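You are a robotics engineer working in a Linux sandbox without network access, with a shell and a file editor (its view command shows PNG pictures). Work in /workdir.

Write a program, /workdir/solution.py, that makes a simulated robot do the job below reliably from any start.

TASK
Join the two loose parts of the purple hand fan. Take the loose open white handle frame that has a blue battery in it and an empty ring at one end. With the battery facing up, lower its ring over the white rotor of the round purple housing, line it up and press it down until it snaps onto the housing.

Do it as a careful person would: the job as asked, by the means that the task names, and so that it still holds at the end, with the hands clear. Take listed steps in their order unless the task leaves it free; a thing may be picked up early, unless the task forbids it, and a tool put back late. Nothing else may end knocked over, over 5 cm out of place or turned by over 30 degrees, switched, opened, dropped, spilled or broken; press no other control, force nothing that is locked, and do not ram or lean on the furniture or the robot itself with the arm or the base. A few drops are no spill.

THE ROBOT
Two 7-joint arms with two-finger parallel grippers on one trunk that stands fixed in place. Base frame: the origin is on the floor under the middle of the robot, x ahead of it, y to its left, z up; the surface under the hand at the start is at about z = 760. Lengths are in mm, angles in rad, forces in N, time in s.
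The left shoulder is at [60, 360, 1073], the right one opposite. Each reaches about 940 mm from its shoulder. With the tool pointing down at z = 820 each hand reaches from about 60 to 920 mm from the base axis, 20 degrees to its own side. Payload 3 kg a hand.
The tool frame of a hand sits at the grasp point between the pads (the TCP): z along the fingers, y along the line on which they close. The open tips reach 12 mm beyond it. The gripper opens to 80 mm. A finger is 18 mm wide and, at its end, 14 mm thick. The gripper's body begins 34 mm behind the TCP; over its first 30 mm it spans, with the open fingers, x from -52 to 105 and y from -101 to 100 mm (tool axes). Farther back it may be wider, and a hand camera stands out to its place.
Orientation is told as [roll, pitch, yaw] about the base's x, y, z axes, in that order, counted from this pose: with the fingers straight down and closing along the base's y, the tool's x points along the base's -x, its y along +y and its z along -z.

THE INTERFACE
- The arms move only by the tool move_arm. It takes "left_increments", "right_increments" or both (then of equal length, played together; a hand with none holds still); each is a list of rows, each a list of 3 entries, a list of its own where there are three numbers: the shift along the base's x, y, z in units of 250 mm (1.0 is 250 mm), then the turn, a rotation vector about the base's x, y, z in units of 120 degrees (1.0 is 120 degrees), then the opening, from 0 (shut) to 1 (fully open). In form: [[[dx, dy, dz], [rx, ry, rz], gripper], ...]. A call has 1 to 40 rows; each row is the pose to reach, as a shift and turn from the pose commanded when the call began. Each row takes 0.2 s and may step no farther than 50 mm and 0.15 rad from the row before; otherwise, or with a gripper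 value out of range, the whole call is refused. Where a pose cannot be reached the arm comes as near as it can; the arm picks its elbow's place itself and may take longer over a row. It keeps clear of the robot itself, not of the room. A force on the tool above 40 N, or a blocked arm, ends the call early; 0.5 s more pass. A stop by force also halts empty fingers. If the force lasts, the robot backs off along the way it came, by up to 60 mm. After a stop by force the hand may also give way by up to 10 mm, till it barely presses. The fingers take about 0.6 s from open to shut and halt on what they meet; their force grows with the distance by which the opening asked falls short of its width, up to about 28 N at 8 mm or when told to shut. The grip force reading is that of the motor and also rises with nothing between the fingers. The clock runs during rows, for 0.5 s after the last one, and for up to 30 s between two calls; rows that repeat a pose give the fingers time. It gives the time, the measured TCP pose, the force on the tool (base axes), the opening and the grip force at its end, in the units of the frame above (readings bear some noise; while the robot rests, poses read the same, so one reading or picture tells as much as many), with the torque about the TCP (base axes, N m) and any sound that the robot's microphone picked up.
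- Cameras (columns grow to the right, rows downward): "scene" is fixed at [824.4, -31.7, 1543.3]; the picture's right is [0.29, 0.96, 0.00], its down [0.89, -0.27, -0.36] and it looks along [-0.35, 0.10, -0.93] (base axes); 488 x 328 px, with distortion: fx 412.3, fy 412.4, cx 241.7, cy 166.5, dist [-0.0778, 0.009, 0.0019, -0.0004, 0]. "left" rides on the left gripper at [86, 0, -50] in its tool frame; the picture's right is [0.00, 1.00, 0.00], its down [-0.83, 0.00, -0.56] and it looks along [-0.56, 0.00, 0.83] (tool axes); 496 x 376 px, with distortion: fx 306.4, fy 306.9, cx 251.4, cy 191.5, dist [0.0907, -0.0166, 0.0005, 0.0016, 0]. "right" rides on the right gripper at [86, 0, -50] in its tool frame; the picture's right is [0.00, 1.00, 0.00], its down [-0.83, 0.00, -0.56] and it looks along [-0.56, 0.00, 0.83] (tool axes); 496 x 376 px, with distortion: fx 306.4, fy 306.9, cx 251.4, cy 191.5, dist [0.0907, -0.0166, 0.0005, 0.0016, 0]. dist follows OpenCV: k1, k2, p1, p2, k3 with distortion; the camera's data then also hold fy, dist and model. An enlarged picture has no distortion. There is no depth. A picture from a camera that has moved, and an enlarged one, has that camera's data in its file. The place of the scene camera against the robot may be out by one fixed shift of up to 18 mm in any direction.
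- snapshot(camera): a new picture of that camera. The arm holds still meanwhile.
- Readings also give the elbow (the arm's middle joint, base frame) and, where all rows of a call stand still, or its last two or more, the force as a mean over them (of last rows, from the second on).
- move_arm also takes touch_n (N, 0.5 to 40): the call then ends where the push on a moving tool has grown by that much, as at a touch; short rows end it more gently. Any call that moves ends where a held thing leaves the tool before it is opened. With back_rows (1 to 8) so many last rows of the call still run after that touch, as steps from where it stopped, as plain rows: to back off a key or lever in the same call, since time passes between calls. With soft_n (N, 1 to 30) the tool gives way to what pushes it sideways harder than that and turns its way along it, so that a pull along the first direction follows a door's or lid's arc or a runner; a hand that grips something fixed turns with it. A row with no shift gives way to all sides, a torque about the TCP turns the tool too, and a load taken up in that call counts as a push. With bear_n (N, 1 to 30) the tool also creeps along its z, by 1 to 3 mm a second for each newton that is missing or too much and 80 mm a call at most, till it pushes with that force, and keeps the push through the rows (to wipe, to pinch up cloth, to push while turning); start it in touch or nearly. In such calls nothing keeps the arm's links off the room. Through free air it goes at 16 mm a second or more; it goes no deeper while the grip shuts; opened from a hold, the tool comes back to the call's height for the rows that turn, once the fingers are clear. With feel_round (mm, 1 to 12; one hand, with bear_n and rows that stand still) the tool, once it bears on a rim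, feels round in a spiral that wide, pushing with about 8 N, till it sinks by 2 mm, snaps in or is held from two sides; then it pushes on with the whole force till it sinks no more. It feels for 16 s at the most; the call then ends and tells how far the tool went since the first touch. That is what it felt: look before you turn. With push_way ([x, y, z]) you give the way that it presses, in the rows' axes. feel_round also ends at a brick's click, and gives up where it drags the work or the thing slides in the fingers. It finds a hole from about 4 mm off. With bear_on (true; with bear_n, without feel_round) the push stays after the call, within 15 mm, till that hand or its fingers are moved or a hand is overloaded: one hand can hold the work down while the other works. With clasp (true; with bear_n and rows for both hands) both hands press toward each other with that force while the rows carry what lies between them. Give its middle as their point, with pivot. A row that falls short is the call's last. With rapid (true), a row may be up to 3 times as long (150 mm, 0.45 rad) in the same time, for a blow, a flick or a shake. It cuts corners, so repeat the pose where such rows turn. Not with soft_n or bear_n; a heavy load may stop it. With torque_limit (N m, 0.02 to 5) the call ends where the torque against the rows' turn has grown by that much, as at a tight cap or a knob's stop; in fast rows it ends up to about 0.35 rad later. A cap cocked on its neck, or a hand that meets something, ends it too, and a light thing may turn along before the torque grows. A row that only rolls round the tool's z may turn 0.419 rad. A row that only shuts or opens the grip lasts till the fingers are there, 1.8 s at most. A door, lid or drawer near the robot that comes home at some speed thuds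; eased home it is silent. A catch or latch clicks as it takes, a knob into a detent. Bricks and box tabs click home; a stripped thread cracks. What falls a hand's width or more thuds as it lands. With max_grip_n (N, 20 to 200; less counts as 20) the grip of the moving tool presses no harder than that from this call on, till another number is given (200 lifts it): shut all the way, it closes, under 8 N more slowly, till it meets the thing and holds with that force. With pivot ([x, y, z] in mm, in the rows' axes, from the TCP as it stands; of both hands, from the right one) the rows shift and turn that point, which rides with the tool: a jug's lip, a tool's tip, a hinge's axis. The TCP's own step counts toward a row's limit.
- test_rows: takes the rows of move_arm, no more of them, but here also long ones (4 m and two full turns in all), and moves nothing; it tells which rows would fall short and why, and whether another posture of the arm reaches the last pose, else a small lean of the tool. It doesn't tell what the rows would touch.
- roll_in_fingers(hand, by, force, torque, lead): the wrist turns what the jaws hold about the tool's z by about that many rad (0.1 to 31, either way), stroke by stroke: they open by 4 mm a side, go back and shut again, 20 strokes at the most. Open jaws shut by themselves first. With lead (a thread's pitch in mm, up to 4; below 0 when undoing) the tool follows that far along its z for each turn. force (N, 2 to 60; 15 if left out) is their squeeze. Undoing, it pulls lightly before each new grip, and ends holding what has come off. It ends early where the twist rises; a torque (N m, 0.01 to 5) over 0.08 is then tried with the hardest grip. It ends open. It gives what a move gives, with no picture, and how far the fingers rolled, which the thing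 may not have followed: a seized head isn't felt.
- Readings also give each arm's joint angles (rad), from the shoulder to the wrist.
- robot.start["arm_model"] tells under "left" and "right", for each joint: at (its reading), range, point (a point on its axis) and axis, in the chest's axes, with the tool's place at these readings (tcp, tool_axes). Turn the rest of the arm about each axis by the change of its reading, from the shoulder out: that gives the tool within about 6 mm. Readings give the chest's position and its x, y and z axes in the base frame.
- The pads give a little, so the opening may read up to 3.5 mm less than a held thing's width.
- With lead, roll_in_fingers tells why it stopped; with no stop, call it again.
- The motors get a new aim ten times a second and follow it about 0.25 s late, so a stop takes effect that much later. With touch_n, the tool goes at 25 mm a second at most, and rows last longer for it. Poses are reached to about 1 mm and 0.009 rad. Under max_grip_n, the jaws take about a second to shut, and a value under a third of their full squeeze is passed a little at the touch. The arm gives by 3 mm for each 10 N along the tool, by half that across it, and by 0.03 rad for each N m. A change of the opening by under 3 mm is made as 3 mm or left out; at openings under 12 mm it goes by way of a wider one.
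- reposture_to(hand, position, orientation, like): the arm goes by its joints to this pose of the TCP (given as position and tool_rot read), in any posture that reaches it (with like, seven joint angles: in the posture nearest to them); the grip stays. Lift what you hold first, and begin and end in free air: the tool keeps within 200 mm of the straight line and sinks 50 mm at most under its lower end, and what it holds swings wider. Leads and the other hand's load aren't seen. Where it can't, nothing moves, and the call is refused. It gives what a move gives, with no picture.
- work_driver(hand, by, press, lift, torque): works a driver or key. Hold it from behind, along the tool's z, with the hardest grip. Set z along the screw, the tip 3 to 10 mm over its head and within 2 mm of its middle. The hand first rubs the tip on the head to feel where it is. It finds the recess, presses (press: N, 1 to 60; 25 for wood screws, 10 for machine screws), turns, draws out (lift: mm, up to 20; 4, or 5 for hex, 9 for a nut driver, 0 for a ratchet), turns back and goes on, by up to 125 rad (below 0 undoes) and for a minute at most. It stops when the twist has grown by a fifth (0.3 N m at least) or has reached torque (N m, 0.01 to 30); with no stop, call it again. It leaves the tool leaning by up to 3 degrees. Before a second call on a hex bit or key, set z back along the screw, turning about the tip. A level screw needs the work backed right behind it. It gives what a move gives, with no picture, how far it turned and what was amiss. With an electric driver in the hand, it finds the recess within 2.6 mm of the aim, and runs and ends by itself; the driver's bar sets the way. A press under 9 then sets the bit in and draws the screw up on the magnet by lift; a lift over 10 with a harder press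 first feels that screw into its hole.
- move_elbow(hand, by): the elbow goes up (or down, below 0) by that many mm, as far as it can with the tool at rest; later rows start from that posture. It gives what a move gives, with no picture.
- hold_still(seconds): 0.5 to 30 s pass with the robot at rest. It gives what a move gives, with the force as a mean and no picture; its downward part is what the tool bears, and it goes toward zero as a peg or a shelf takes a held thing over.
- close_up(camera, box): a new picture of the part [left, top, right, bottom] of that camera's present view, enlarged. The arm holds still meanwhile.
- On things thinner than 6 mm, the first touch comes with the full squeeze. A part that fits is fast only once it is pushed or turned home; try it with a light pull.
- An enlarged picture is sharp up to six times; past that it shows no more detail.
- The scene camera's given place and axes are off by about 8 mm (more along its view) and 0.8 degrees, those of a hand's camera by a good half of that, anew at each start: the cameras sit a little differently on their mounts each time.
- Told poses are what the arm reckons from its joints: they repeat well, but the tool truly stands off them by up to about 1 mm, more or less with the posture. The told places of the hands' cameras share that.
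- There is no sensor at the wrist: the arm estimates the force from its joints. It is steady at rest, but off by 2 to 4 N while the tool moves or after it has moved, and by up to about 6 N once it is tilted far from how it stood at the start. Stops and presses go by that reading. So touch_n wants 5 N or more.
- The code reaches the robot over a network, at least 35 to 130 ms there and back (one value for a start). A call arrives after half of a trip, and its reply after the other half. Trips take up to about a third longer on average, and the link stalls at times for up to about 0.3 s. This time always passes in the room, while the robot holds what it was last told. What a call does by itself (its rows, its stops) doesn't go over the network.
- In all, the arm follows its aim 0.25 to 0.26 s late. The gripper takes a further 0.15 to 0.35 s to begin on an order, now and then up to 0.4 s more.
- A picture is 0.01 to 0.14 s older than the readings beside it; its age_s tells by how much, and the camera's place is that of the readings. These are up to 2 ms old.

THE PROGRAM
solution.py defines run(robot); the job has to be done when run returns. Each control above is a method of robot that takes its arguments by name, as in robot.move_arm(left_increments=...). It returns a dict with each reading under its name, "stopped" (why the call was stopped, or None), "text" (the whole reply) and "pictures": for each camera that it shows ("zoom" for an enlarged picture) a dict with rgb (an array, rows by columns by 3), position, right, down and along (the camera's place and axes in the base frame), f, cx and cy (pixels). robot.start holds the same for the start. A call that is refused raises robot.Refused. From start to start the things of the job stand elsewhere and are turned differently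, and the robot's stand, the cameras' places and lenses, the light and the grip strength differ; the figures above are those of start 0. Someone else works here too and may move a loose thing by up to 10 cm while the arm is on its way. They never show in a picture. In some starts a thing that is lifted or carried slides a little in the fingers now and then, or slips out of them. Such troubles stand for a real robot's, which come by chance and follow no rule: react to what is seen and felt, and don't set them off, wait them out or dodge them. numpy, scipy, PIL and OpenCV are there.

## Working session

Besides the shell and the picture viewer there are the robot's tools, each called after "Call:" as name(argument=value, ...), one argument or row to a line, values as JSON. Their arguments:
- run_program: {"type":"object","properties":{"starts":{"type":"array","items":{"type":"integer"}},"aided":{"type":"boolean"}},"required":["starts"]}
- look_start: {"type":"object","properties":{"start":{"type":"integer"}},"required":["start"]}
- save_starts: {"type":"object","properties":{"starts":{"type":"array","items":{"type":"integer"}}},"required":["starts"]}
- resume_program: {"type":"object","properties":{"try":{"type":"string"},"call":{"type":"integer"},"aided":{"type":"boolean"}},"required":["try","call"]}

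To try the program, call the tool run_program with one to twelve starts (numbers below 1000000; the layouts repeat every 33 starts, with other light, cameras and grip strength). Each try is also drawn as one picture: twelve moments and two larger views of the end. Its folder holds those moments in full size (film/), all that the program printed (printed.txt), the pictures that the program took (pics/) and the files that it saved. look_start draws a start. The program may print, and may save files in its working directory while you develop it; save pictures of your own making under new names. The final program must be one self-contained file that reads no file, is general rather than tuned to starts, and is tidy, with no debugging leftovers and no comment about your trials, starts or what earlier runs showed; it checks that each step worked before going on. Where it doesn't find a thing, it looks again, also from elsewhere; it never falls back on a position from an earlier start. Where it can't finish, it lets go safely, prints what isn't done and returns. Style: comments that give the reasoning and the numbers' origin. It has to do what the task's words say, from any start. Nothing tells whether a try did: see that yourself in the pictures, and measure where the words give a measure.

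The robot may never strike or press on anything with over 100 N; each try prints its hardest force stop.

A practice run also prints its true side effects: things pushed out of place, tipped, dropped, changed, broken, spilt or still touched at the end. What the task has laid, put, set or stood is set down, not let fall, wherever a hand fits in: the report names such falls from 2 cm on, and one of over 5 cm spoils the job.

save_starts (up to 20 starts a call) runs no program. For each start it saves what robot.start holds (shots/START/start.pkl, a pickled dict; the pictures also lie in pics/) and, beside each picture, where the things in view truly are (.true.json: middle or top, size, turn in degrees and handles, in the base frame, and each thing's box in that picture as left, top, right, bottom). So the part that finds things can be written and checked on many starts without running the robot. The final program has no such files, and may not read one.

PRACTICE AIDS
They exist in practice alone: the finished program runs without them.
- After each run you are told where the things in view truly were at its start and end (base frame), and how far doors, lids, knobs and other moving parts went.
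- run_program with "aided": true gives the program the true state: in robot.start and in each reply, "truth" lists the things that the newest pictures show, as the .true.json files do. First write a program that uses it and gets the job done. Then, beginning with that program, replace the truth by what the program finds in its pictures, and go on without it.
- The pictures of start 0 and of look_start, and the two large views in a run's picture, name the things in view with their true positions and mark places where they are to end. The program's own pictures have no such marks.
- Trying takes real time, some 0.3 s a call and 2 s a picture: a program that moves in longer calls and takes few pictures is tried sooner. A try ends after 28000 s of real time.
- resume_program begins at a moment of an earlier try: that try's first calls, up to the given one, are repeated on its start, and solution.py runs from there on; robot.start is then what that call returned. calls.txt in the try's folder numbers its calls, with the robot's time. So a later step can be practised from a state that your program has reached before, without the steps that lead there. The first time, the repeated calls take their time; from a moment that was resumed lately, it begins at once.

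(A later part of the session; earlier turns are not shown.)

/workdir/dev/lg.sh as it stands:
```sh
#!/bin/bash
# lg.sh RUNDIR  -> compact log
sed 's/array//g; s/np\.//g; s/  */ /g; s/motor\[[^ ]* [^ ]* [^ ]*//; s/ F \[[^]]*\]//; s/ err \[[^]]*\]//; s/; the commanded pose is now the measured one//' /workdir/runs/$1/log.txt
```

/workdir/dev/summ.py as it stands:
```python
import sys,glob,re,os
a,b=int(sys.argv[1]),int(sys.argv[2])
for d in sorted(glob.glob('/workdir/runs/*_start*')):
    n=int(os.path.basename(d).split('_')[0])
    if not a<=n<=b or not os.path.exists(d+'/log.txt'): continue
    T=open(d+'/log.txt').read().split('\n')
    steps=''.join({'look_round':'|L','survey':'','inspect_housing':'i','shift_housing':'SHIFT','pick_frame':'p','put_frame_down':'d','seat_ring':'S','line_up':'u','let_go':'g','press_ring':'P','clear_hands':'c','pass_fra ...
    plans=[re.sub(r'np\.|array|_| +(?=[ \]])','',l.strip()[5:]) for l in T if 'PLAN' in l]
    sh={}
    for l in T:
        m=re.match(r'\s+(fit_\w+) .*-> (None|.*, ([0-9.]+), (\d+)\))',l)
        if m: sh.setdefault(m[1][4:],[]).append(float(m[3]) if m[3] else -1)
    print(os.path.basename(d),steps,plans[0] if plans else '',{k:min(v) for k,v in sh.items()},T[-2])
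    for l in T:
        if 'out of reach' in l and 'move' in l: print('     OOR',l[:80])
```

```bash
cd /workdir; python dev/summ.py 23 23; dev/lg.sh 023_start4 | sed -n 1,140p | cut -c1-230
```

```text
023_start10 |LipSugPc (5.4, 'left', 7, True, None) room 0 {'housing': 0.88, 'frame': 0.66, 'held_frame': 0.83} end t 104.0 cpu 13
023_start11 |LiRELAYpdgpc|LiSHIFTipc|Lipc|LipSugPc (12.0, 'right', 0, False, None) room 0 {'housing': 0.85, 'frame': 0.84, 'held_frame': 0.73} end t 280.3 cpu 51
023_start2 |LiSHIFTiRELAYpdgpSugPc (23.7, 'right', 0, False, ('right', ([-21.65, -0.52, 0.]), 50, 0)) room 72 {'housing': 0.9, 'frame': 0.81, 'held_frame': 0.74} end t 140.6 cpu 16
023_start3 |LiRELAYpdgpSugPc (17.1, 'right', -13, False, None) room 0 {'housing': 0.85, 'frame': 0.87, 'held_frame': 0.72} end t 117.1 cpu 14
023_start4 |LiSHIFTipSuucdg|Liiii (10.8, 'left', 7, True, ('right', ([7.48, 6.22, 0.]), 20, 0)) room 84 {'housing': -1, 'frame': 0.86, 'held_frame': 0.79} end t 235.3 cpu 21
023_start5 |LiRELAYpdc|Lipc|LipSugPc (12.0, 'right', 0, False, None) room 0 {'housing': 0.92, 'frame': 0.61, 'held_frame': 0.88} end t 170.9 cpu 29
023_start7 |LiRELAYpdgpSugPc (13.5, 'right', 0, False, None) room 0 {'housing': 0.89, 'frame': 0.86, 'held_frame': 0.82} end t 146.9 cpu 16
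023_start8 |LiRELAYpdgpc|LipSugPc (12.8, 'right', 0, False, None) room 0 {'housing': 0.87, 'frame': 0.81, 'held_frame': 0.85} end t 172.9 cpu 21
look_round t None cpu 0
survey t None cpu 1
 move l 9 [ 576.66 547.92 1030. ] [20. 0.] gap 80.0 q3 -0.202 q7 -0.009 
 move r 16 [ 745.16 -109.64 1070.38] [-75. 34.14] gap 80.0 q3 0.159 q7 1.396  handl[793.0, 14.0, 771.0]/-135.0/0
 move r 3 [ 719.88 -164.06 1070.38] [-75. 34.14] gap 80.0 q3 0.141 q7 1.295  handl[793.0, 14.0, 771.0]/-135.0/0
 move r 3 [ 690.74 -84.37 1070.38] [-75. 34.14] gap 80.0 q3 0.182 q7 1.384  handl[793.0, 14.0, 771.0]/-135.0/0
inspect_housing t 10.2 cpu 1
 move r 8 [ 739.16 -105.64 861.36] [-75. 34.14] gap 80.0 q3 0.168 q7 1.197  handl[793.0, 14.0, 771.0]/-135.0/0
 fit_housing guess [728. -64. 760. 0. 0. 0.] -> (([730.18, -66.8 , 753.96, -0.01, 0. , 178.69]), 0.97, 196)
 move r 17 [736.52 -64. 872.4 ] [-0. 10.] gap 80.0 q3 0.131 q7 0.417  handl[793.0, 14.0, 771.0]/-135.0/0
 fit_housing guess [730.18 -66.8 753.96 -0.01 0. 178.69] -> (([733.42, -73.07, 753. , -0.01, -0.04, 178.76]), 0.89, 186)
 learn [734.79 -69.17 758.32 0. 0. 178.74] L [0. 0. 0. 0. 0. 0.] R [ 3.54 3.16 -4.1 -0.09 0.1 0. ] table 758.32
survey t 17.6 cpu 3
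 move r 16 [ 576.8 -548.3 1028.32] [-20. 0.] gap 80.0 q3 -0.169 q7 -0.009 
 move l 18 [ 794.03 57.85 1068.69] [90. 34.14] gap 80.0 q3 0.154 q7 1.702  handl[793.0, 14.0, 771.0]/-135.0/0
 move l 3 [ 738.66 34.75 1068.69] [90. 34.14] gap 80.0 q3 0.175 q7 1.674  handl[793.0, 14.0, 771.0]/-135.0/0
 move l 3 [ 770.93 113.22 1068.69] [90. 34.14] gap 80.0 q3 0.147 q7 1.587  handl[793.0, 14.0, 771.0]/-135.0/0
survey t 29.7 cpu 3
survey t 29.7 cpu 3
 PLAN (10.8, 'left', 7, True_, ('right', ([7.48, 6.22, 0. ]), 20, 0)) room 84
shift_housing t 29.7 cpu 11
 move l 16 [ 576.66 547.92 1028.32] [20. 0.] gap 80.0 q3 -0.183 q7 -0.01 
 move r 20 [ 675.37 -205.75 914.03] [121.96 0. ] gap 74.1 q3 0.257 q7 -1.787  handl[793.0, 14.0, 771.0]/-135.0/0
 move r 10 [714.79 -68.73 859.32] [178.74 0. ] gap 74.1 q3 0.41 q7 -2.503  handl[793.0, 14.0, 771.0]/-135.0/0
 fit_housing guess [734.79 -69.17 758.32 0. 0. 178.74] -> (([733.78, -69.86, 758.32, -0.03, 0.03, 178.78]), 0.93, 196)
 move r 2 [733.78 -69.86 820.32] [178.74 0. ] gap 74.1 q3 0.386 q7 -2.517  handl[793.0, 14.0, 771.0]/-135.0/0
 move r 7 [733.78 -69.86 784.32] [178.74 0. ] gap 74.1 q3 0.368 q7 -2.512  handl[793.0, 14.0, 771.0]/-135.0/0
 move r 5 [733.78 -69.86 784.32] [178.74 0. ] gap 58.1 q3 0.368 q7 -2.512  handl[793.0, 14.0, 771.0]/-135.0/0
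 move r 9 [741.26 -63.64 784.32] [198.74 0. ] gap 58.1 q3 0.424 q7 -2.836  handl[793.0, 14.0, 771.0]/-135.0/0
 move r 5 [741.26 -63.64 784.32] [198.74 0. ] gap 74.1 q3 0.424 q7 -2.836  handl[793.0, 14.0, 771.0]/-135.0/0
 move r 5 [741.26 -63.64 824.32] [198.74 0. ] gap 74.1 q3 0.447 q7 -2.84  handl[793.0, 14.0, 771.0]/-135.0/0
inspect_housing t 60.9 cpu 11
 move r 10 [699.56 -52.64 859.68] [165. 34.14] gap 80.0 q3 -0.08 q7 -1.541  handl[793.0, 14.0, 771.0]/-135.0/0
 fit_housing guess [ 741.2 -63.8 758.32 0. 0. -161.26] -> (([ 742.4 , -64.04, 758.21, -0. , 0.01, -160.99]), 0.94, 196)
 move r 17 [741.2 -55.28 870.72] [90. 10.] gap 80.0 q3 0.051 q7 -1.014  handl[793.0, 14.0, 771.0]/-135.0/0
 fit_housing guess [ 742.4 -64.04 758.21 -0. 0.01 -160.99] -> (([ 741.68, -63.14, 757.86, 0.05, 0.01, -161.6 ]), 0.93, 196)
 learn [ 742.17 -63.52 759.28 0. 0. -161.3 ] L [0. 0. 0. 0. 0. 0.] R [ 3.15 3.43 -5.19 -0.09 0.09 0. ] table 759.28
 PLAN (15.0, 'left', 7, True_, None) room 12
pick_frame t 68.4 cpu 12
 move r 19 [ 576.8 -548.3 1029.28] [-20. 0.] gap 80.0 q3 -0.36 q7 -0.021 
 move l 20 [730.43 90.52 912.1 ] [-118.12 8.54] gap 80.0 q3 0.23 q7 -1.463  handl[793.0, 14.0, 771.0]/-135.0/0
 move l 7 [765.92 -15.04 885.28] [-150. 34.14] gap 80.0 q3 0.087 q7 -1.552  handl[793.0, 14.0, 771.0]/-135.0/0
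 move l 17 [791.75 17.63 849.32] [-224. 19.] gap 80.0 q3 0.581 q7 -3.25  handl[793.0, 14.0, 771.0]/-135.0/0
 fit_frame guess [832.03 -21.27 758.32 0. 0. 136. ] -> (([827.95, -22.47, 755.04, 0.01, -0.08, 135.25]), 0.87, 266)
 fit_frame guess [832.03 -21.27 758.32 0. 0. 136. ] -> (([828.04, -20.18, 756.31, -0. , -0.05, 135.19]), 0.86, 266)
 learn [829.36 -22.01 758.95 0. 0. 135.22] L [ 0.31 -1.31 -3.25 0.04 0.03 -0. ] R [ 3.14 3.37 -4.87 -0.08 0.09 0. ] table 758.95
 move l 3 [789.6 17.43 804.95] [-224.78 7. ] gap 46.0 q3 0.532 q7 -3.306  handl[793.0, 14.0, 771.0]/-135.0/0
 move l 6 [789.6 17.43 774.95] [-224.78 7. ] gap 46.0 q3 0.518 q7 -3.311  handl[793.0, 14.0, 771.0]/-135.0/0
 move l 5 [789.6 17.43 774.95] [-224.78 7. ] gap 33.1 q3 0.517 q7 -3.311  handl[793.0, 15.0, 771.0]/-134.0/0
carry t 91.4 cpu 14
 move l 14 [689.05 -81.5 830.29] [-161.3 7. ] gap 33.1 q3 0.319 q7 -1.962 ('ring-h', ([ 0.08, 0.44, 55.15, -0.11, -0.11, -0.37]))  handl[694.0, -79.0, 826.0]/-71.0/0
seat_ring t 94.8 cpu 14
line_up t 94.8 cpu 14
 fit_held_frame guess [ 742.24 -63.96 814.43 -0.11 -0.11 -161.67] -> (([ 742.43, -62.07, 815.68, -0.2 , 1.52, -161.67]), 0.87, 180)
 fit_housing guess [ 742.17 -63.52 759.28 0. 0. -161.3 ] -> (([ 741.48, -63.6 , 758.83, -0.01, 0.01, -161.33]), 0.88, 95)
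 move l 2 [688.6 -83.19 830.05] [-160.96 5.48] gap 33.1 q3 0.33 q7 -1.97 ('ring-h', ([-0.17, -0.38, 55.07, 0.04, 0.14, 0.16]))  handl[694.0, -80.0, 826.0]/-71.0/1
 fit_held_frame guess [ 741.53 -63.19 814.02 0.04 0.14 -161.18] -> (([ 741.38, -63.55, 813.89, -0.02, 0.4 , -161.18]), 0.9, 180)
 fit_housing guess [ 741.48 -63.6 758.95 0. 0. -161.33] -> (([ 741.39, -63.58, 759.08, -0. , 0.01, -161.38]), 0.89, 99)
 move l 3 [688.66 -83. 824.51] [-161.17 5.08] gap 33.1 q3 0.335 q7 -1.979 ('ring-h', ([-0.05, 0.15, 48.57, -0.02, -0.29, 0.21]))  handl[694.0, -80.0, 820.0]/-71.0/2
 move l 6 [688.42 -82.71 803.66] [-161.37 5.37] gap 33.1 q3 0.323 q7 -1.972 ('ring-h', ([ 0.25, -0.34, 28.13, 0.04, 0.29, -0.09]))  handl[693.0, -80.0, 799.0]/-71.0/1
 move l 2 [688.87 -83.01 798.81] [-161.28 5.08] gap 33.1 q3 0.323 q7 -1.977 ('ring-h', ([ 0.17, -0.16, 23.75, -0.19, -0. , -0.18]))  handl[694.0, -80.0, 795.0]/-71.0/2
 move l 2 [689.13 -83.24 795.06] [-161.1 5.08] gap 33.1 q3 0.321 q7 -1.979 ('ring-h', ([-0.65, 0.23, 19.75, -0.19, -0. , -0.18]))  handl[694.0, -80.0, 791.0]/-71.0/2
 move l 6 [688.5 -83.37 787.81] [-160.92 5.09] gap 33.1 q3 0.316 q7 -1.967 ('ring-h', ([-0.03, 0.22, 12.26, -0.25, 0.11, 0.46]))  handl[694.0, -81.0, 784.0]/-71.0/3
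 fit_held_frame guess [ 741.49 -63.78 771.21 -0.25 0.11 -160.93] -> (([ 742. , -63.92, 775.68, -0.4 , 3.31, -160.94]), 0.79, 180)
 move l 8 [688.5 -83.37 828.81] [-160.92 5.09] gap 33.1 q3 0.333 q7 -1.974 ('ring-h', ([-0.15, 0.1 , 57.72, -0.4 , 3.19, 0.44]))  handl[693.0, -81.0, 825.0]/-71.0/3
line_up t 105.7 cpu 15
 fit_held_frame guess [ 741.57 -63.63 816.66 -0.4 3.19 -160.94] -> (([ 741.35, -63.4 , 816.76, -0.54, 3.38, -160.94]), 0.82, 180)
 fit_housing guess [ 741.39 -63.58 758.95 0. 0. -161.38] -> None
clear_hands t 105.7 cpu 15
 move l 2 [688.5 -83.37 828.95] [-160.92 5.09] gap 33.1 q3 0.333 q7 -1.974 ('ring-h', ([-0.02, -0.19, 57.72, -0.54, 3.38, 0.44]))  handl[693.0, -81.0, 825.0]/-71.0/3
 REST None
 REST [ 648.87 -148.18 758.32 0. 0. -145.94]
put_frame_down t 107.0 cpu 16
carry t 107.0 cpu 16
 move l 13 [ 602.48 -179.54 792.72] [-145.94 7. ] gap 33.1 q3 0.271 q7 -1.532  handl[607.0, -176.0, 789.0]/-56.0/9
 move l 8 [ 602.48 -179.54 773.32] [-145.94 7. ] gap 33.1 q3 0.269 q7 -1.536  handl[609.0, -175.0, 773.0]/-56.0/1
let_go t 113.6 cpu 16
 move l 5 [ 602.48 -179.54 773.32] [-145.94 7. ] gap 46.0 q3 0.269 q7 -1.536  handl[609.0, -175.0, 771.0]/-56.0/0
 move l 6 [ 602.48 -179.54 808.32] [-145.94 7. ] gap 46.0 q3 0.276 q7 -1.534  handl[609.0, -175.0, 771.0]/-56.0/0
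 move l 6 [ 602.48 -179.54 868.95] [-145.94 7. ] gap 46.0 q3 0.297 q7 -1.548  handl[609.0, -175.0, 771.0]/-56.0/0
look_round t 119.8 cpu 16
survey t 119.8 cpu 16
 move l 20 [ 583.11 366.06 1011.45] [-21.49 0. ] gap 80.0 q3 -0.047 q7 -0.391 
 move l 7 [ 576.66 547.92 1028.95] [20. 0.] gap 80.0 q3 -0.215 q7 -0.014 
 move r 13 [ 752.55 -105.23 1069.32] [-75. 34.14] gap 80.0 q3 -0.065 q7 1.358  handl[609.0, -175.0, 771.0]/-56.0/0
 move r 3 [ 727.4 -159.7 1069.32] [-75. 34.14] gap 80.0 q3 -0.086 q7 1.257  handl[609.0, -175.0, 771.0]/-56.0/0
 move r 3 [ 698.08 -80.07 1069.32] [-75. 34.14] gap 80.0 q3 -0.044 q7 1.344  handl[609.0, -175.0, 771.0]/-56.0/0
inspect_housing t 132.7 cpu 16
 move r 8 [750.55 -97.23 860.31] [-75. 34.14] gap 80.0 q3 -0.047 q7 1.15  handl[609.0, -175.0, 771.0]/-56.0/0
 fit_housing guess [739.39 -55.58 758.95 0. 0. 0. ] -> (([ 739.24, -56.31, 762.18, -0. , 0. , -163.28]), 0.87, 196)
 move r 20 [744.69 -55.56 870.99] [39.75 4. ] gap 80.0 q3 0.021 q7 -0.258  handl[609.0, -175.0, 771.0]/-56.0/0
 move r 4 [743.65 -48.21 871.35] [60. 10.] gap 80.0 q3 0.042 q7 -0.546  handl[609.0, -175.0, 771.0]/-56.0/0
 fit_housing guess [ 739.24 -56.31 762.18 -0. 0. -163.28] -> None
inspect_housing t 141.9 cpu 17
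 move r 6 [ 650.95 -134.25 860.31] [60. 34.14] gap 80.0 q3 -0.044 q7 -0.49  handl[609.0, -175.0, 771.0]/-56.0/0
 fit_housing guess [ 629.39 -171.58 758.95 0. 0. 0. ] -> None
survey t 144.1 cpu 17
survey t 144.1 cpu 17
 move r 19 [ 576.8 -548.3 1028.95] [-20. 0.] gap 80.0 q3 -0.347 q7 -0.016 
survey t 149.3 cpu 18
survey t 149.3 cpu 18
 move r 11 [ 661.64 -183.16 1069.32] [-15. 34.14] gap 80.0 q3 -0.101 q7 0.452  handl[609.0, -175.0, 771.0]/-56.0/0
 move r 3 [ 632.92 -235.84 1069.32] [-15. 34.14] gap 80.0 q3 -0.129 q7 0.358  handl[609.0, -175.0, 771.0]/-56.0/0
 move r 3 [ 608.97 -154.43 1069.32] [-15. 34.14] gap 80.0 q3 -0.079 q7 0.483  handl[609.0, -175.0, 771.0]/-56.0/0
survey t 155.6 cpu 18
 move r 19 [ 780. -193.11 1069.32] [-90. 34.14] gap 80.0 q3 -0.105 q7 1.433  handl[609.0, -175.0, 771.0]/-56.0/0
 move r 3 [ 748.26 -244.03 1069.32] [-90. 34.14] gap 80.0 q3 -0.126 q7 1.337  handl[609.0, -175.0, 771.0]/-56.0/0
 move r 3 [ 729.08 -161.38 1069.32] [-90. 34.14] gap 80.0 q3 -0.129 q7 1.421  handl[609.0, -175.0, 771.0]/-56.0/0
inspect_housing t 163.2 cpu 18
 move r 8 [738. -97.11 860.31] [-90. 34.14] gap 80.0 q3 -0.026 q7 1.267  handl[609.0, -175.0, 771.0]/-56.0/0
 fit_housing guess [738. -54. 758.95 0. 0. 0. ] -> (([ 738.94, -56.1 , 761.85, -0. , 0. , -163.26]), 0.84, 196)
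 move r 17 [746.23 -56.2 871.35] [-15. 10.] gap 80.0 q3 -0.056 q7 0.595  handl[609.0, -175.0, 771.0]/-56.0/0
 fit_housing guess [ 738.94 -56.1 761.85 -0. 0. -163.26] -> None
survey t 170.4 cpu 19
survey t 170.4 cpu 19
 move r 17 [ 576.8 -548.3 1028.95] [-20. 0.] gap 80.0 q3 -0.4 q7 -0.019 
 move l 16 [ 780. 193.11 1069.32] [90. 34.14] gap 80.0 q3 0.066 q7 1.477 
 move l 3 [ 729.1 161.35 1069.32] [90. 34.14] gap 80.0 q3 0.084 q7 1.464 
 move l 3 [ 748.23 244.02 1069.32] [90. 34.14] gap 80.0 q3 0.044 q7 1.375 
inspect_housing t 181.8 cpu 20
 move l 15 [ 576.66 547.92 1028.95] [20. 0.] gap 80.0 q3 -0.194 q7 -0.01 
 move r 15 [763.56 -97.34 860.31] [-60. 34.14] gap 80.0 q3 -0.051 q7 1.051  handl[609.0, -175.0, 771.0]/-56.0/0
 fit_housing guess [742. -60. 758.95 0. 0. 0. ] -> (([ 739.02, -56.5 , 762.6 , -0. , -0. , -163.46]), 0.89, 196)
 move r 20 [747.99 -57.09 871.11] [48. 6.] gap 80.0 q3 0.002 q7 -0.398  handl[609.0, -175.0, 771.0]/-56.0/0
 move r 3 [746.26 -52.62 871.35] [60. 10.] gap 80.0 q3 0.012 q7 -0.559  handl[609.0, -175.0, 771.0]/-56.0/0
 fit_housing guess [ 739.02 -56.5 762.6 -0. -0. -163.46] -> None
survey t 195.9 cpu 20
 move r 18 [ 576.8 -548.3 1028.95] [-20. 0.] gap 80.0 q3 -0.391 q7 -0.019 
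 move l 11 [ 591.64 161.16 1069.32] [15. 34.14] gap 80.0 q3 0.11 q7 0.515 
 move l 3 [ 537.05 136.26 1069.32] [15. 34.14] gap 80.0 q3 0.136 q7 0.546  handl[609.0, -175.0, 771.0]/-56.0/0
 move l 3 [ 566.75 215.75 1069.32] [15. 34.14] gap 80.0 q3 0.077 q7 0.422 
survey t 206.2 cpu 20
 move l 10 [ 576.66 547.92 1028.95] [20. 0.] gap 80.0 q3 -0.187 q7 -0.01 
 move r 16 [ 768.84 -491.64 1069.32] [-105. 34.14] gap 80.0 q3 -0.272 q7 1.278 
 move r 3 [ 719.39 -525.62 1069.32] [-105. 34.14] gap 80.0 q3 -0.353 q7 1.173 
 move r 3 [ 734.86 -442.19 1069.32] [-105. 34.14] gap 80.0 q3 -0.309 q7 1.267  handl[609.0, -175.0, 771.0]/-56.0/0
survey t 215.9 cpu 21
 move r 6 [ 561.16 -491.64 1069.32] [-75. 34.14] gap 80.0 q3 -0.346 q7 0.73  handl[609.0, -175.0, 771.0]/-56.0/0
 move r 3 [ 509.36 -521.92 1069.32] [-75. 34.14] gap 80.0 q3 -0.384 q7 0.667  handl[299.0, -615.0, 781.0]/-131.0/7
 move r 3 [ 530.88 -439.84 1069.32] [-75. 34.14] gap 80.0 q3 -0.3 q7 0.798  handl[609.0, -175.0, 771.0]/-56.0/0
```

View /workdir/runs/023_start4/film.png

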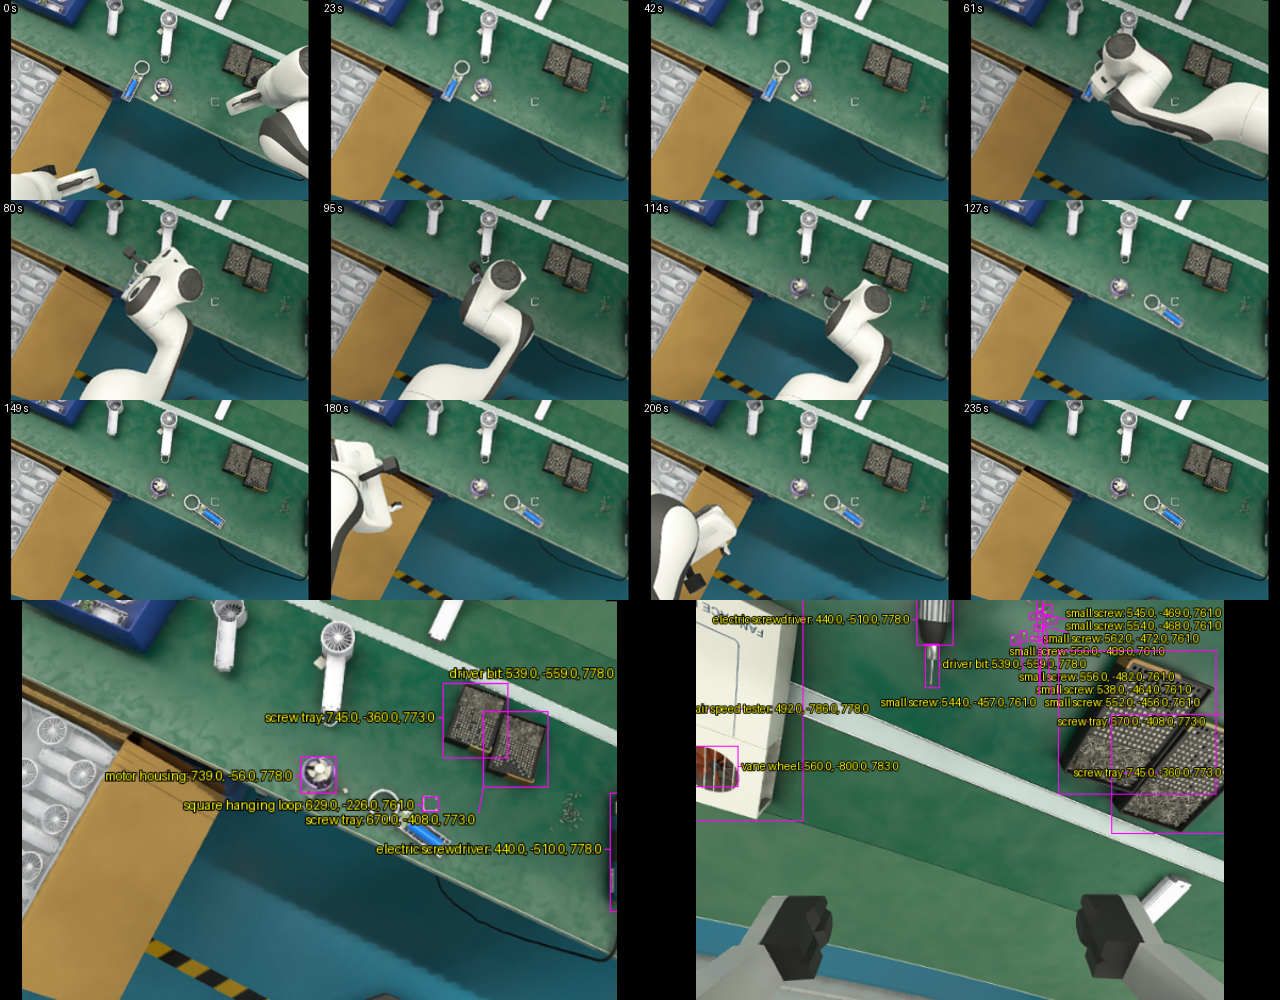

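```bash
cd /workdir; grep -n "ring-h" runs/023_start4/log.txt | sed 's/array//g; s/np\.//g; s/  */ /g' | cut -c1-330; grep -n "motor" runs/023_start4/log.txt | sed -n '60,62p' | sed 's/.*motor/motor/' ; python dev/t_fits.py 23.4; cat dev/t_fits.py
```

```text
51: move l 14 [689.05 -81.5 830.29] [-161.3 7. ] err [ 0.05 -0.2 0.21] F [-0.4, -0.6, -2.5] gap 33.1 q3 0.319 q7 -1.962 ('ring-h', ([ 0.08, 0.44, 55.15, -0.11, -0.11, -0.37])) motor[742.0, -64.0, 773.0]/-72.0/0 handl[694.0, -79.0, 826.0]/-71.0/0
56: move l 2 [688.6 -83.19 830.05] [-160.96 5.48] err [0.1 0.09 0.15] F [-0.5, 0.5, -1.1] gap 33.1 q3 0.33 q7 -1.97 ('ring-h', ([-0.17, -0.38, 55.07, 0.04, 0.14, 0.16])) motor[742.0, -64.0, 773.0]/-72.0/0 handl[694.0, -80.0, 826.0]/-71.0/1
59: move l 3 [688.66 -83. 824.51] [-161.17 5.08] err [ 0.34 -0.2 -0.01] F [-0.3, -0.1, -0.1] gap 33.1 q3 0.335 q7 -1.979 ('ring-h', ([-0.05, 0.15, 48.57, -0.02, -0.29, 0.21])) motor[742.0, -64.0, 773.0]/-72.0/0 handl[694.0, -80.0, 820.0]/-71.0/2
60: move l 6 [688.42 -82.71 803.66] [-161.37 5.37] err [-0.12 0.11 -0.16] F [-0.3, 0.4, -0.9] gap 33.1 q3 0.323 q7 -1.972 ('ring-h', ([ 0.25, -0.34, 28.13, 0.04, 0.29, -0.09])) motor[742.0, -64.0, 773.0]/-72.0/0 handl[693.0, -80.0, 799.0]/-71.0/1
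61: move l 2 [688.87 -83.01 798.81] [-161.28 5.08] err [-0.37 0.31 0.59] F [-0.3, -0.2, -0.7] gap 33.1 q3 0.323 q7 -1.977 ('ring-h', ([ 0.17, -0.16, 23.75, -0.19, -0. , -0.18])) motor[742.0, -64.0, 773.0]/-72.0/0 handl[694.0, -80.0, 795.0]/-71.0/2
62: move l 2 [689.13 -83.24 795.06] [-161.1 5.08] err [0.27 0.44 0.34] F [-0.1, 0.5, -0.6] gap 33.1 q3 0.321 q7 -1.979 ('ring-h', ([-0.65, 0.23, 19.75, -0.19, -0. , -0.18])) motor[743.0, -64.0, 773.0]/-72.0/0 handl[694.0, -80.0, 791.0]/-71.0/2
63: move l 6 [688.5 -83.37 787.81] [-160.92 5.09] err [ 0.5 -0.23 -0.01] F [-0.3, 1.2, 1.0] gap 33.1 q3 0.316 q7 -1.967 ('ring-h', ([-0.03, 0.22, 12.26, -0.25, 0.11, 0.46])) motor[743.0, -63.0, 774.0]/-72.0/3 handl[694.0, -81.0, 784.0]/-71.0/3
65: move l 8 [688.5 -83.37 828.81] [-160.92 5.09] err [0.1 0.07 0.09] F [-0.3, 0.0, -3.2] gap 33.1 q3 0.333 q7 -1.974 ('ring-h', ([-0.15, 0.1 , 57.72, -0.4 , 3.19, 0.44])) motor[743.0, -64.0, 814.0]/-73.0/4 handl[693.0, -81.0, 825.0]/-71.0/3
70: move l 2 [688.5 -83.37 828.95] [-160.92 5.09] err [ 0.1 0.07 -0.15] F [-0.2, -0.2, -3.1] gap 33.1 q3 0.333 q7 -1.974 ('ring-h', ([-0.02, -0.19, 57.72, -0.54, 3.38, 0.44])) motor[743.0, -64.0, 813.0]/-73.0/4 handl[693.0, -81.0, 825.0]/-71.0/3
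motor[739.0, -56.0, 778.0]/-76.0/10 handl[609.0, -175.0, 771.0]/-56.0/0
motor[739.0, -56.0, 778.0]/-76.0/10
motor[739.0, -56.0, 778.0]/-76.0/10
0 fit_housing (array([730.18, -66.8 , 753.96,  -0.01,   0.  , 178.69]), 0.97, 196)
1 fit_housing (array([733.42, -73.07, 753.  ,  -0.01,  -0.04, 178.76]), 0.89, 186)
2 plan 
3 fit_housing (array([733.78, -69.86, 758.32,  -0.03,   0.03, 178.78]), 0.93, 196)
4 fit_housing (array([ 742.4 ,  -64.04,  758.21,   -0.  ,    0.01, -160.99]), 0.94, 196)
5 fit_housing (array([ 741.68,  -63.14,  757.86,    0.05,    0.01, -161.6 ]), 0.93, 196)
6 plan 
7 fit_frame (array([827.95, -22.47, 755.04,   0.01,  -0.08, 135.25]), 0.87, 266)
8 fit_frame (array([828.04, -20.18, 756.31,  -0.  ,  -0.05, 135.19]), 0.86, 266)
9 fit_held_frame (array([ 742.43,  -62.07,  815.68,   -0.2 ,    1.52, -161.67]), 0.87, 180)
10 fit_housing (array([ 741.48,  -63.6 ,  758.83,   -0.01,    0.01, -161.33]), 0.88, 95)
11 fit_held_frame (array([ 741.38,  -63.55,  813.89,   -0.02,    0.4 , -161.18]), 0.9, 180)
12 fit_housing (array([ 741.39,  -63.58,  759.08,   -0.  ,    0.01, -161.38]), 0.89, 99)
13 fit_held_frame (array([ 742.  ,  -63.92,  775.68,   -0.4 ,    3.31, -160.94]), 0.79, 180)
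14 fit_held_frame (array([ 741.35,  -63.4 ,  816.76,   -0.54,    3.38, -160.94]), 0.82, 180)
15 fit_housing None
16 fit_housing (array([ 739.24,  -56.31,  762.18,   -0.  ,    0.  , -163.28]), 0.87, 196)
17 fit_housing None
18 fit_housing None
19 fit_housing (array([ 738.94,  -56.1 ,  761.85,   -0.  ,    0.  , -163.26]), 0.84, 196)
20 fit_housing None
21 fit_housing (array([ 739.02,  -56.5 ,  762.6 ,   -0.  ,   -0.  , -163.46]), 0.89, 196)
22 fit_housing None
exec(open('dev/lib.py').read())
n=sys.argv[1]; L=runlog(n)
idx=[int(a) for a in sys.argv[2:]]
if not idx:
    for i,e in enumerate(L): print(i,e[0],'' if e[0]=='plan' else e[4] and (show(Pose(*e[4][0])),round(float(e[4][1]),2),e[4][2]))
ims=[]
for i in idx:
    name,d,g,a,r=L[i]; v=unview(d); E={'fit_housing':HOUSING_EDGES,'fit_frame':FRAME_EDGES,'fit_held_frame':RING_EDGES}[name]
    S=2 if len(idx)<=2 else 1
    im=draw(v,Pose(*g),E,S,(255,0,0))
    if r: im=draw(v,Pose(*r[0]),E,S,(0,0,255),im)
    cv2.putText(im,str(i),(4,16),0,.5,(0,255,255)); ims.append(im)
if ims: mont(ims,min(len(ims),3))
```

```bash
cd /workdir; for s in 11 5 8; do echo == $s; dev/lg.sh 023_start$s | grep -n -B4 -A3 -E "left the tool|force" | cut -c1-200; done; echo; dev/lg.sh 023_start11 | awk '/pick_frame/{n++} n==3' | head -24 | cut -c1-200
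```

```text
== 11
50- move r 3 [ 724.73 -194.5 804.07] [136.28 0. ] gap 46.0 q3 0.386 q7 -1.902  handl[728.0, -198.0, 771.0]/-134.0/0
51- move r 6 [ 724.73 -194.5 774.07] [136.28 0. ] gap 46.0 q3 0.365 q7 -1.892  handl[728.0, -198.0, 771.0]/-134.0/0
52- move r 5 [ 724.73 -194.5 774.07] [136.28 0. ] gap 33.1 q3 0.367 q7 -1.892  handl[728.0, -198.0, 771.0]/-134.0/0
53-carry t 90.5 cpu 13
54: move r 17 [ 688.81 -295.93 828.37] [40.51 0. ] gap 0.0 q3 0.328 q7 -1.669 stopped in row 5 (right hand): the held thing left the tool  handl[721.0, -212.0, 770.0]/-151.0/0
55-clear_hands t 92.0 cpu 13
56- move r 8 [ 721. -212.2 829.07] [120.38 0. ] gap 0.0 q3 0.349 q7 -1.677  handl[721.0, -212.0, 771.0]/-151.0/0
57- move r 4 [ 721. -212.2 869.07] [120.38 0. ] gap 0.0 q3 0.372 q7 -1.691  handl[721.0, -212.0, 771.0]/-151.0/0
--
95- fit_frame guess [ 748.77 -257.61 759.09 0. 0. 120. ] -> (([ 746.09, -256.72, 759. , 0.01, -0.05, 119.73]), 0.85, 266)
96- learn [ 746.1 -256.73 759.09 0. 0. 119.73] L [-0.01 3.39 2.6 -0.12 0.02 -0. ] R [ 2.07 -5.72 -6.44 0.19 0.06 0. ] table 759.09
97- move r 3 [ 718.33 -208.1 804.09] [119.73 0. ] gap 46.0 q3 0.539 q7 -1.534  handl[721.0, -212.0, 771.0]/-151.0/0
98- move r 6 [ 718.33 -208.1 774.09] [119.73 0. ] gap 45.6 q3 0.51 q7 -1.522  handl[721.0, -212.0, 771.0]/-151.0/0
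99: move r 5 [ 718.33 -208.1 774.09] [119.73 0. ] gap 37.4 q3 0.51 q7 -1.522 stopped in row 1 (right hand): the force on the tool passed its limit at 40 N (the readings are from after the stop)  handl
100- move r 5 [ 717.5 -205.3 772.4] [119.98 -0. ] gap 45.6 q3 0.51 q7 -1.522  handl[721.0, -213.0, 771.0]/-151.0/0
101-clear_hands t 153.2 cpu 21
102- move r 8 [ 717.5 -205.3 869.09] [119.98 0. ] gap 45.6 q3 0.593 q7 -1.571  handl[721.0, -213.0, 771.0]/-151.0/0
--
125- move r 3 [ 718.17 -209.1 804.64] [119.83 0. ] gap 45.6 q3 0.639 q7 -1.484  handl[721.0, -213.0, 771.0]/-151.0/0
126- move r 6 [ 718.17 -209.1 774.64] [119.83 0. ] gap 45.6 q3 0.604 q7 -1.473  handl[721.0, -213.0, 771.0]/-151.0/0
127- move r 5 [ 718.17 -209.1 774.64] [119.83 0. ] gap 33.1 q3 0.604 q7 -1.473  handl[720.0, -213.0, 771.0]/-151.0/0
128-carry t 189.0 cpu 29
129: move r 20 [ 632.38 -284.11 842.07] [81.49 -0. ] gap 0.0 q3 0.703 q7 -1.506 stopped in row 6 (right hand): the held thing left the tool thud  handl[732.0, -233.0, 771.0]/-149.0/0
130-clear_hands t 190.8 cpu 29
131- move r 2 [ 718.1 -209.3 860.2] [119.81 0.11] gap 0.0 q3 0.705 q7 -1.508  handl[732.0, -233.0, 771.0]/-149.0/0
132- move r 20 [ 598. -497.19 1019.14] [0.97 0. ] gap 80.0 q3 0.476 q7 -0.232 
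--
177- move r 6 [ 628.96 -296.95 879.82] [80.6 20. ] gap 80.0 q3 -0.159 q7 -0.969  handl[631.0, -290.0, 780.0]/170.0/7
178- fit_frame guess [ 621.77 -340.41 777.33 0. 7. 80.6 ] -> (([ 622.36, -341.87, 776.99, -0.23, 6.31, 80.91]), 0.98, 186)
179- move r 5 [ 621.73 -340.62 827.33] [80.6 0. ] gap 46.0 q3 -0.026 q7 -1.395  handl[631.0, -290.0, 780.0]/170.0/7
180- move r 3 [ 621.73 -340.62 811.33] [80.6 0. ] gap 46.0 q3 -0.024 q7 -1.395  handl[631.0, -290.0, 780.0]/170.0/7
181: move r 20 [ 621.73 -340.62 781.76] [80.6 0. ] gap 46.0 q3 -0.023 q7 -1.391 stopped in row 15 (right hand): the force on the tool changed by as much as was asked; the commanded pose now lies on th
182- move r 5 [ 621.73 -340.62 832.33] [80.6 0. ] gap 46.0 q3 -0.021 q7 -1.388  handl[631.0, -291.0, 781.0]/170.0/7
183- move r 5 [ 628.96 -296.95 879.82] [80.6 20. ] gap 80.0 q3 -0.14 q7 -0.955  handl[631.0, -291.0, 781.0]/170.0/7
184- fit_frame guess [ 621.77 -340.41 777.33 0. 7. 80.6 ] -> (([ 622.33, -342.26, 777.35, -0.21, 6.59, 80.53]), 0.96, 186)
== 5
33- move l 6 [804.91 0.82 779. ] [-224.44 14. ] gap 45.9 q3 0.497 q7 -3.332  handl[828.0, -22.0, 771.0]/-135.0/0
34- move l 5 [804.91 0.82 779. ] [-224.44 14. ] gap 33.2 q3 0.497 q7 -3.332  handl[828.0, -22.0, 771.0]/-135.0/0
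35-put_frame_down t 57.6 cpu 14
36-carry t 57.6 cpu 14
37: move l 10 [733.61 -83.92 792.12] [-224. 14.] gap 0.0 q3 0.485 q7 -3.182 stopped in row 6 (left hand): the held thing left the tool  handl[805.0, -49.0, 771.0]/-135.0/0
38-clear_hands t 59.3 cpu 14
39- move l 8 [758.7 -54.2 832.18] [-224.27 14.04] gap 0.0 q3 0.506 q7 -3.18  handl[805.0, -49.0, 771.0]/-135.0/0
40- move l 4 [758.7 -54.2 872.18] [-224.27 14.04] gap 0.0 q3 0.527 q7 -3.182  handl[805.0, -49.0, 771.0]/-135.0/0
--
65- move r 3 [803.11 -46.04 808.99] [135.71 14. ] gap 45.9 q3 0.342 q7 -1.686  handl[805.0, -49.0, 771.0]/-135.0/0
66- move r 6 [803.11 -46.04 778.99] [135.71 14. ] gap 45.9 q3 0.33 q7 -1.686  handl[805.0, -49.0, 771.0]/-135.0/0
67- move r 5 [803.11 -46.04 778.99] [135.71 14. ] gap 33.2 q3 0.33 q7 -1.686  handl[805.0, -49.0, 771.0]/-135.0/0
68-carry t 104.4 cpu 22
69: move r 20 [ 745.73 -164.16 831.32] [ 1.78 14. ] gap 10.8 q3 0.286 q7 -1.382 stopped in row 4 (right hand): the held thing left the tool  handl[807.0, -53.0, 771.0]/-136.0/0
70-clear_hands t 105.6 cpu 22
71- move r 8 [795.7 -64.2 832.17] [116.31 14.04] gap 0.0 q3 0.295 q7 -1.388  handl[807.0, -53.0, 771.0]/-136.0/0
72- move r 4 [795.7 -64.2 872.17] [116.31 14.04] gap 0.0 q3 0.302 q7 -1.401  handl[807.0, -53.0, 771.0]/-136.0/0
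--
118- move r 5 [ 713.06 -207.23 882.3 ] [-57.78 20. ] gap 80.0 q3 0.136 q7 1.014  handl[718.0, -213.0, 780.0]/32.0/7
119- fit_frame guess [ 689.57 -169.97 779.8 0. 7. -57.78] -> (([ 689.03, -168.76, 780.61, -0.15, 7.11, -57.12]), 0.97, 186)
120- move r 5 [ 689.46 -169.78 829.8 ] [-57.78 0. ] gap 45.9 q3 -0.003 q7 1.307  handl[718.0, -213.0, 780.0]/32.0/7
121- move r 3 [ 689.46 -169.78 813.8 ] [-57.78 0. ] gap 45.9 q3 -0.003 q7 1.307  handl[718.0, -213.0, 780.0]/32.0/7
122: move r 20 [ 689.46 -169.78 784.24] [-57.78 0. ] gap 46.2 q3 -0.003 q7 1.306 stopped in row 17 (right hand): the force on the tool changed by as much as was asked; the commanded pose now lies on t
123- move r 6 [ 689.46 -169.78 834.8 ] [-57.78 0. ] gap 45.9 q3 -0.003 q7 1.299  handl[719.0, -214.0, 781.0]/33.0/7
124- move r 5 [ 713.06 -207.23 882.3 ] [-57.78 20. ] gap 80.0 q3 0.127 q7 1.002  handl[719.0, -214.0, 781.0]/33.0/7
125- fit_frame guess [ 689.57 -169.97 779.8 0. 7. -57.78] -> (([ 690.23, -169.93, 780.81, 0.3 , 7.41, -56.55]), 0.98, 186)
== 8
50- move r 3 [749.36 -28.58 804.28] [211.19 0. ] gap 46.1 q3 0.201 q7 -3.142  handl[753.0, -26.0, 771.0]/-59.0/0
51- move r 6 [749.36 -28.58 774.28] [211.19 0. ] gap 46.1 q3 0.199 q7 -3.14  handl[753.0, -26.0, 771.0]/-59.0/0
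52- move r 5 [749.36 -28.58 774.28] [211.19 0. ] gap 33.2 q3 0.199 q7 -3.14  handl[753.0, -26.0, 771.0]/-59.0/0
53-carry t 91.5 cpu 13
54: move r 20 [ 791.19 -257.04 829.63] [160.31 -0. ] gap 0.0 q3 0.18 q7 -3.039 stopped in row 4 (right hand): the held thing left the tool  handl[766.0, -69.0, 770.0]/-68.0/0
55-clear_hands t 93.4 cpu 13
56- move r 8 [758.1 -71.9 829.28] [201.52 -0.11] gap 0.0 q3 0.192 q7 -3.039  handl[766.0, -69.0, 771.0]/-68.0/0
57- move r 4 [758.1 -71.9 869.28] [201.52 -0.11] gap 0.0 q3 0.206 q7 -3.039  handl[766.0, -69.0, 771.0]/-68.0/0
--
103- move r 6 [ 802.53 -260.42 879.59] [160.32 20. ] gap 80.1 q3 -0.113 q7 -2.468  handl[796.0, -258.0, 780.0]/-110.0/7
104- fit_frame guess [ 844.01 -275.25 777.09 0. 7. 160.32] -> (([ 845. , -274.86, 776.47, -0.43, 6.47, 160.48]), 0.98, 186)
105- move r 4 [ 849.17 -277.1 827.95] [160.32 8. ] gap 46.1 q3 0.007 q7 -2.628  handl[796.0, -258.0, 780.0]/-110.0/7
106- move r 3 [ 849.17 -277.1 811.95] [160.32 8. ] gap 46.1 q3 0.009 q7 -2.625  handl[796.0, -258.0, 780.0]/-110.0/7
107: move r 20 [ 849.17 -277.1 782.39] [160.32 8. ] gap 46.1 q3 0.01 q7 -2.621 stopped in row 17 (right hand): the force on the tool changed by as much as was asked; the commanded pose now lies on the
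108- move r 5 [ 849.17 -277.1 832.95] [160.32 8. ] gap 46.1 q3 0.021 q7 -2.627  handl[795.0, -258.0, 781.0]/-110.0/7
109- move r 4 [ 802.53 -260.42 879.59] [160.32 20. ] gap 80.1 q3 -0.068 q7 -2.454  handl[795.0, -258.0, 781.0]/-110.0/7
110- fit_frame guess [ 844.01 -275.25 777.09 0. 7. 160.32] -> (([ 844.67, -275.62, 777.18, -0.38, 6.67, 159.91]), 0.98, 186)

pick_frame t 143.6 cpu 20
 move r 7 [ 720.77 -209.12 849.09] [120. 12.] gap 80.0 q3 0.466 q7 -1.389  handl[721.0, -212.0, 771.0]/-151.0/0
 fit_frame guess [ 748.77 -257.61 759.09 0. 0. 120. ] -> (([ 746.09, -256.72, 759. , 0.01, -0.05, 119.73]), 0.85, 266)
 learn [ 746.1 -256.73 759.09 0. 0. 119.73] L [-0.01 3.39 2.6 -0.12 0.02 -0. ] R [ 2.07 -5.72 -6.44 0.19 0.06 0. ] table 759.09
 move r 3 [ 718.33 -208.1 804.09] [119.73 0. ] gap 46.0 q3 0.539 q7 -1.534  handl[721.0, -212.0, 771.0]/-151.0/0
 move r 6 [ 718.33 -208.1 774.09] [119.73 0. ] gap 45.6 q3 0.51 q7 -1.522  handl[721.0, -212.0, 771.0]/-151.0/0
 move r 5 [ 718.33 -208.1 774.09] [119.73 0. ] gap 37.4 q3 0.51 q7 -1.522 stopped in row 1 (right hand): the force on the tool passed its limit at 40 N (the readings are from after the stop)  handl[72
 move r 5 [ 717.5 -205.3 772.4] [119.98 -0. ] gap 45.6 q3 0.51 q7 -1.522  handl[721.0, -213.0, 771.0]/-151.0/0
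clear_hands t 153.2 cpu 21
 move r 8 [ 717.5 -205.3 869.09] [119.98 0. ] gap 45.6 q3 0.593 q7 -1.571  handl[721.0, -213.0, 771.0]/-151.0/0
look_round t 155.4 cpu 21
survey t 155.4 cpu 21
 move r 8 [ 621.01 -297.67 1069.47] [90. 34.14] gap 79.6 q3 0.478 q7 -1.025  handl[721.0, -213.0, 771.0]/-151.0/0
 move r 3 [ 583.52 -344.51 1069.47] [90. 34.14] gap 79.6 q3 0.438 q7 -1.094  handl[721.0, -213.0, 771.0]/-151.0/0
 move r 3 [ 574.16 -260.18 1069.47] [90. 34.14] gap 79.6 q3 0.513 q7 -0.967  handl[721.0, -213.0, 771.0]/-151.0/0
inspect_housing t 160.4 cpu 21
 move r 8 [ 621.01 -297.67 860.45] [90. 34.14] gap 79.6 q3 0.421 q7 -0.703  handl[721.0, -213.0, 771.0]/-151.0/0
 fit_housing guess [ 621.01 -340.78 759.09 0. 0. 0. ] -> (([ 621.03, -340.98, 758.87, 0. , 0.01, 80.72]), 0.97, 196)
 move r 17 [ 629.24 -338.58 871.49] [15. 10.] gap 79.6 q3 0.393 q7 -0.037  handl[721.0, -213.0, 771.0]/-151.0/0
 fit_housing guess [ 621.03 -340.98 758.87 0. 0.01 80.72] -> (([ 621.56, -340.65, 759. , 0.02, 0.02, 80.63]), 0.9, 181)
 learn [ 621.31 -340.89 759.64 0. 0. 80.67] L [-0. 3.41 2.08 -0.11 0.02 -0. ] R [ 1.9 -5.66 -7.03 0.19 0.05 0. ] table 759.64
survey t 167.4 cpu 22
 move r 16 [ 721.3 -170.19 1070.02] [90. 34.14] gap 79.6 q3 0.48 q7 -0.972  handl[721.0, -213.0, 771.0]/-151.0/0
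 move r 3 [ 692.22 -222.67 1070.02] [90. 34.14] gap 79.6 q3 0.492 q7 -0.97  handl[721.0, -213.0, 771.0]/-151.0/0
```

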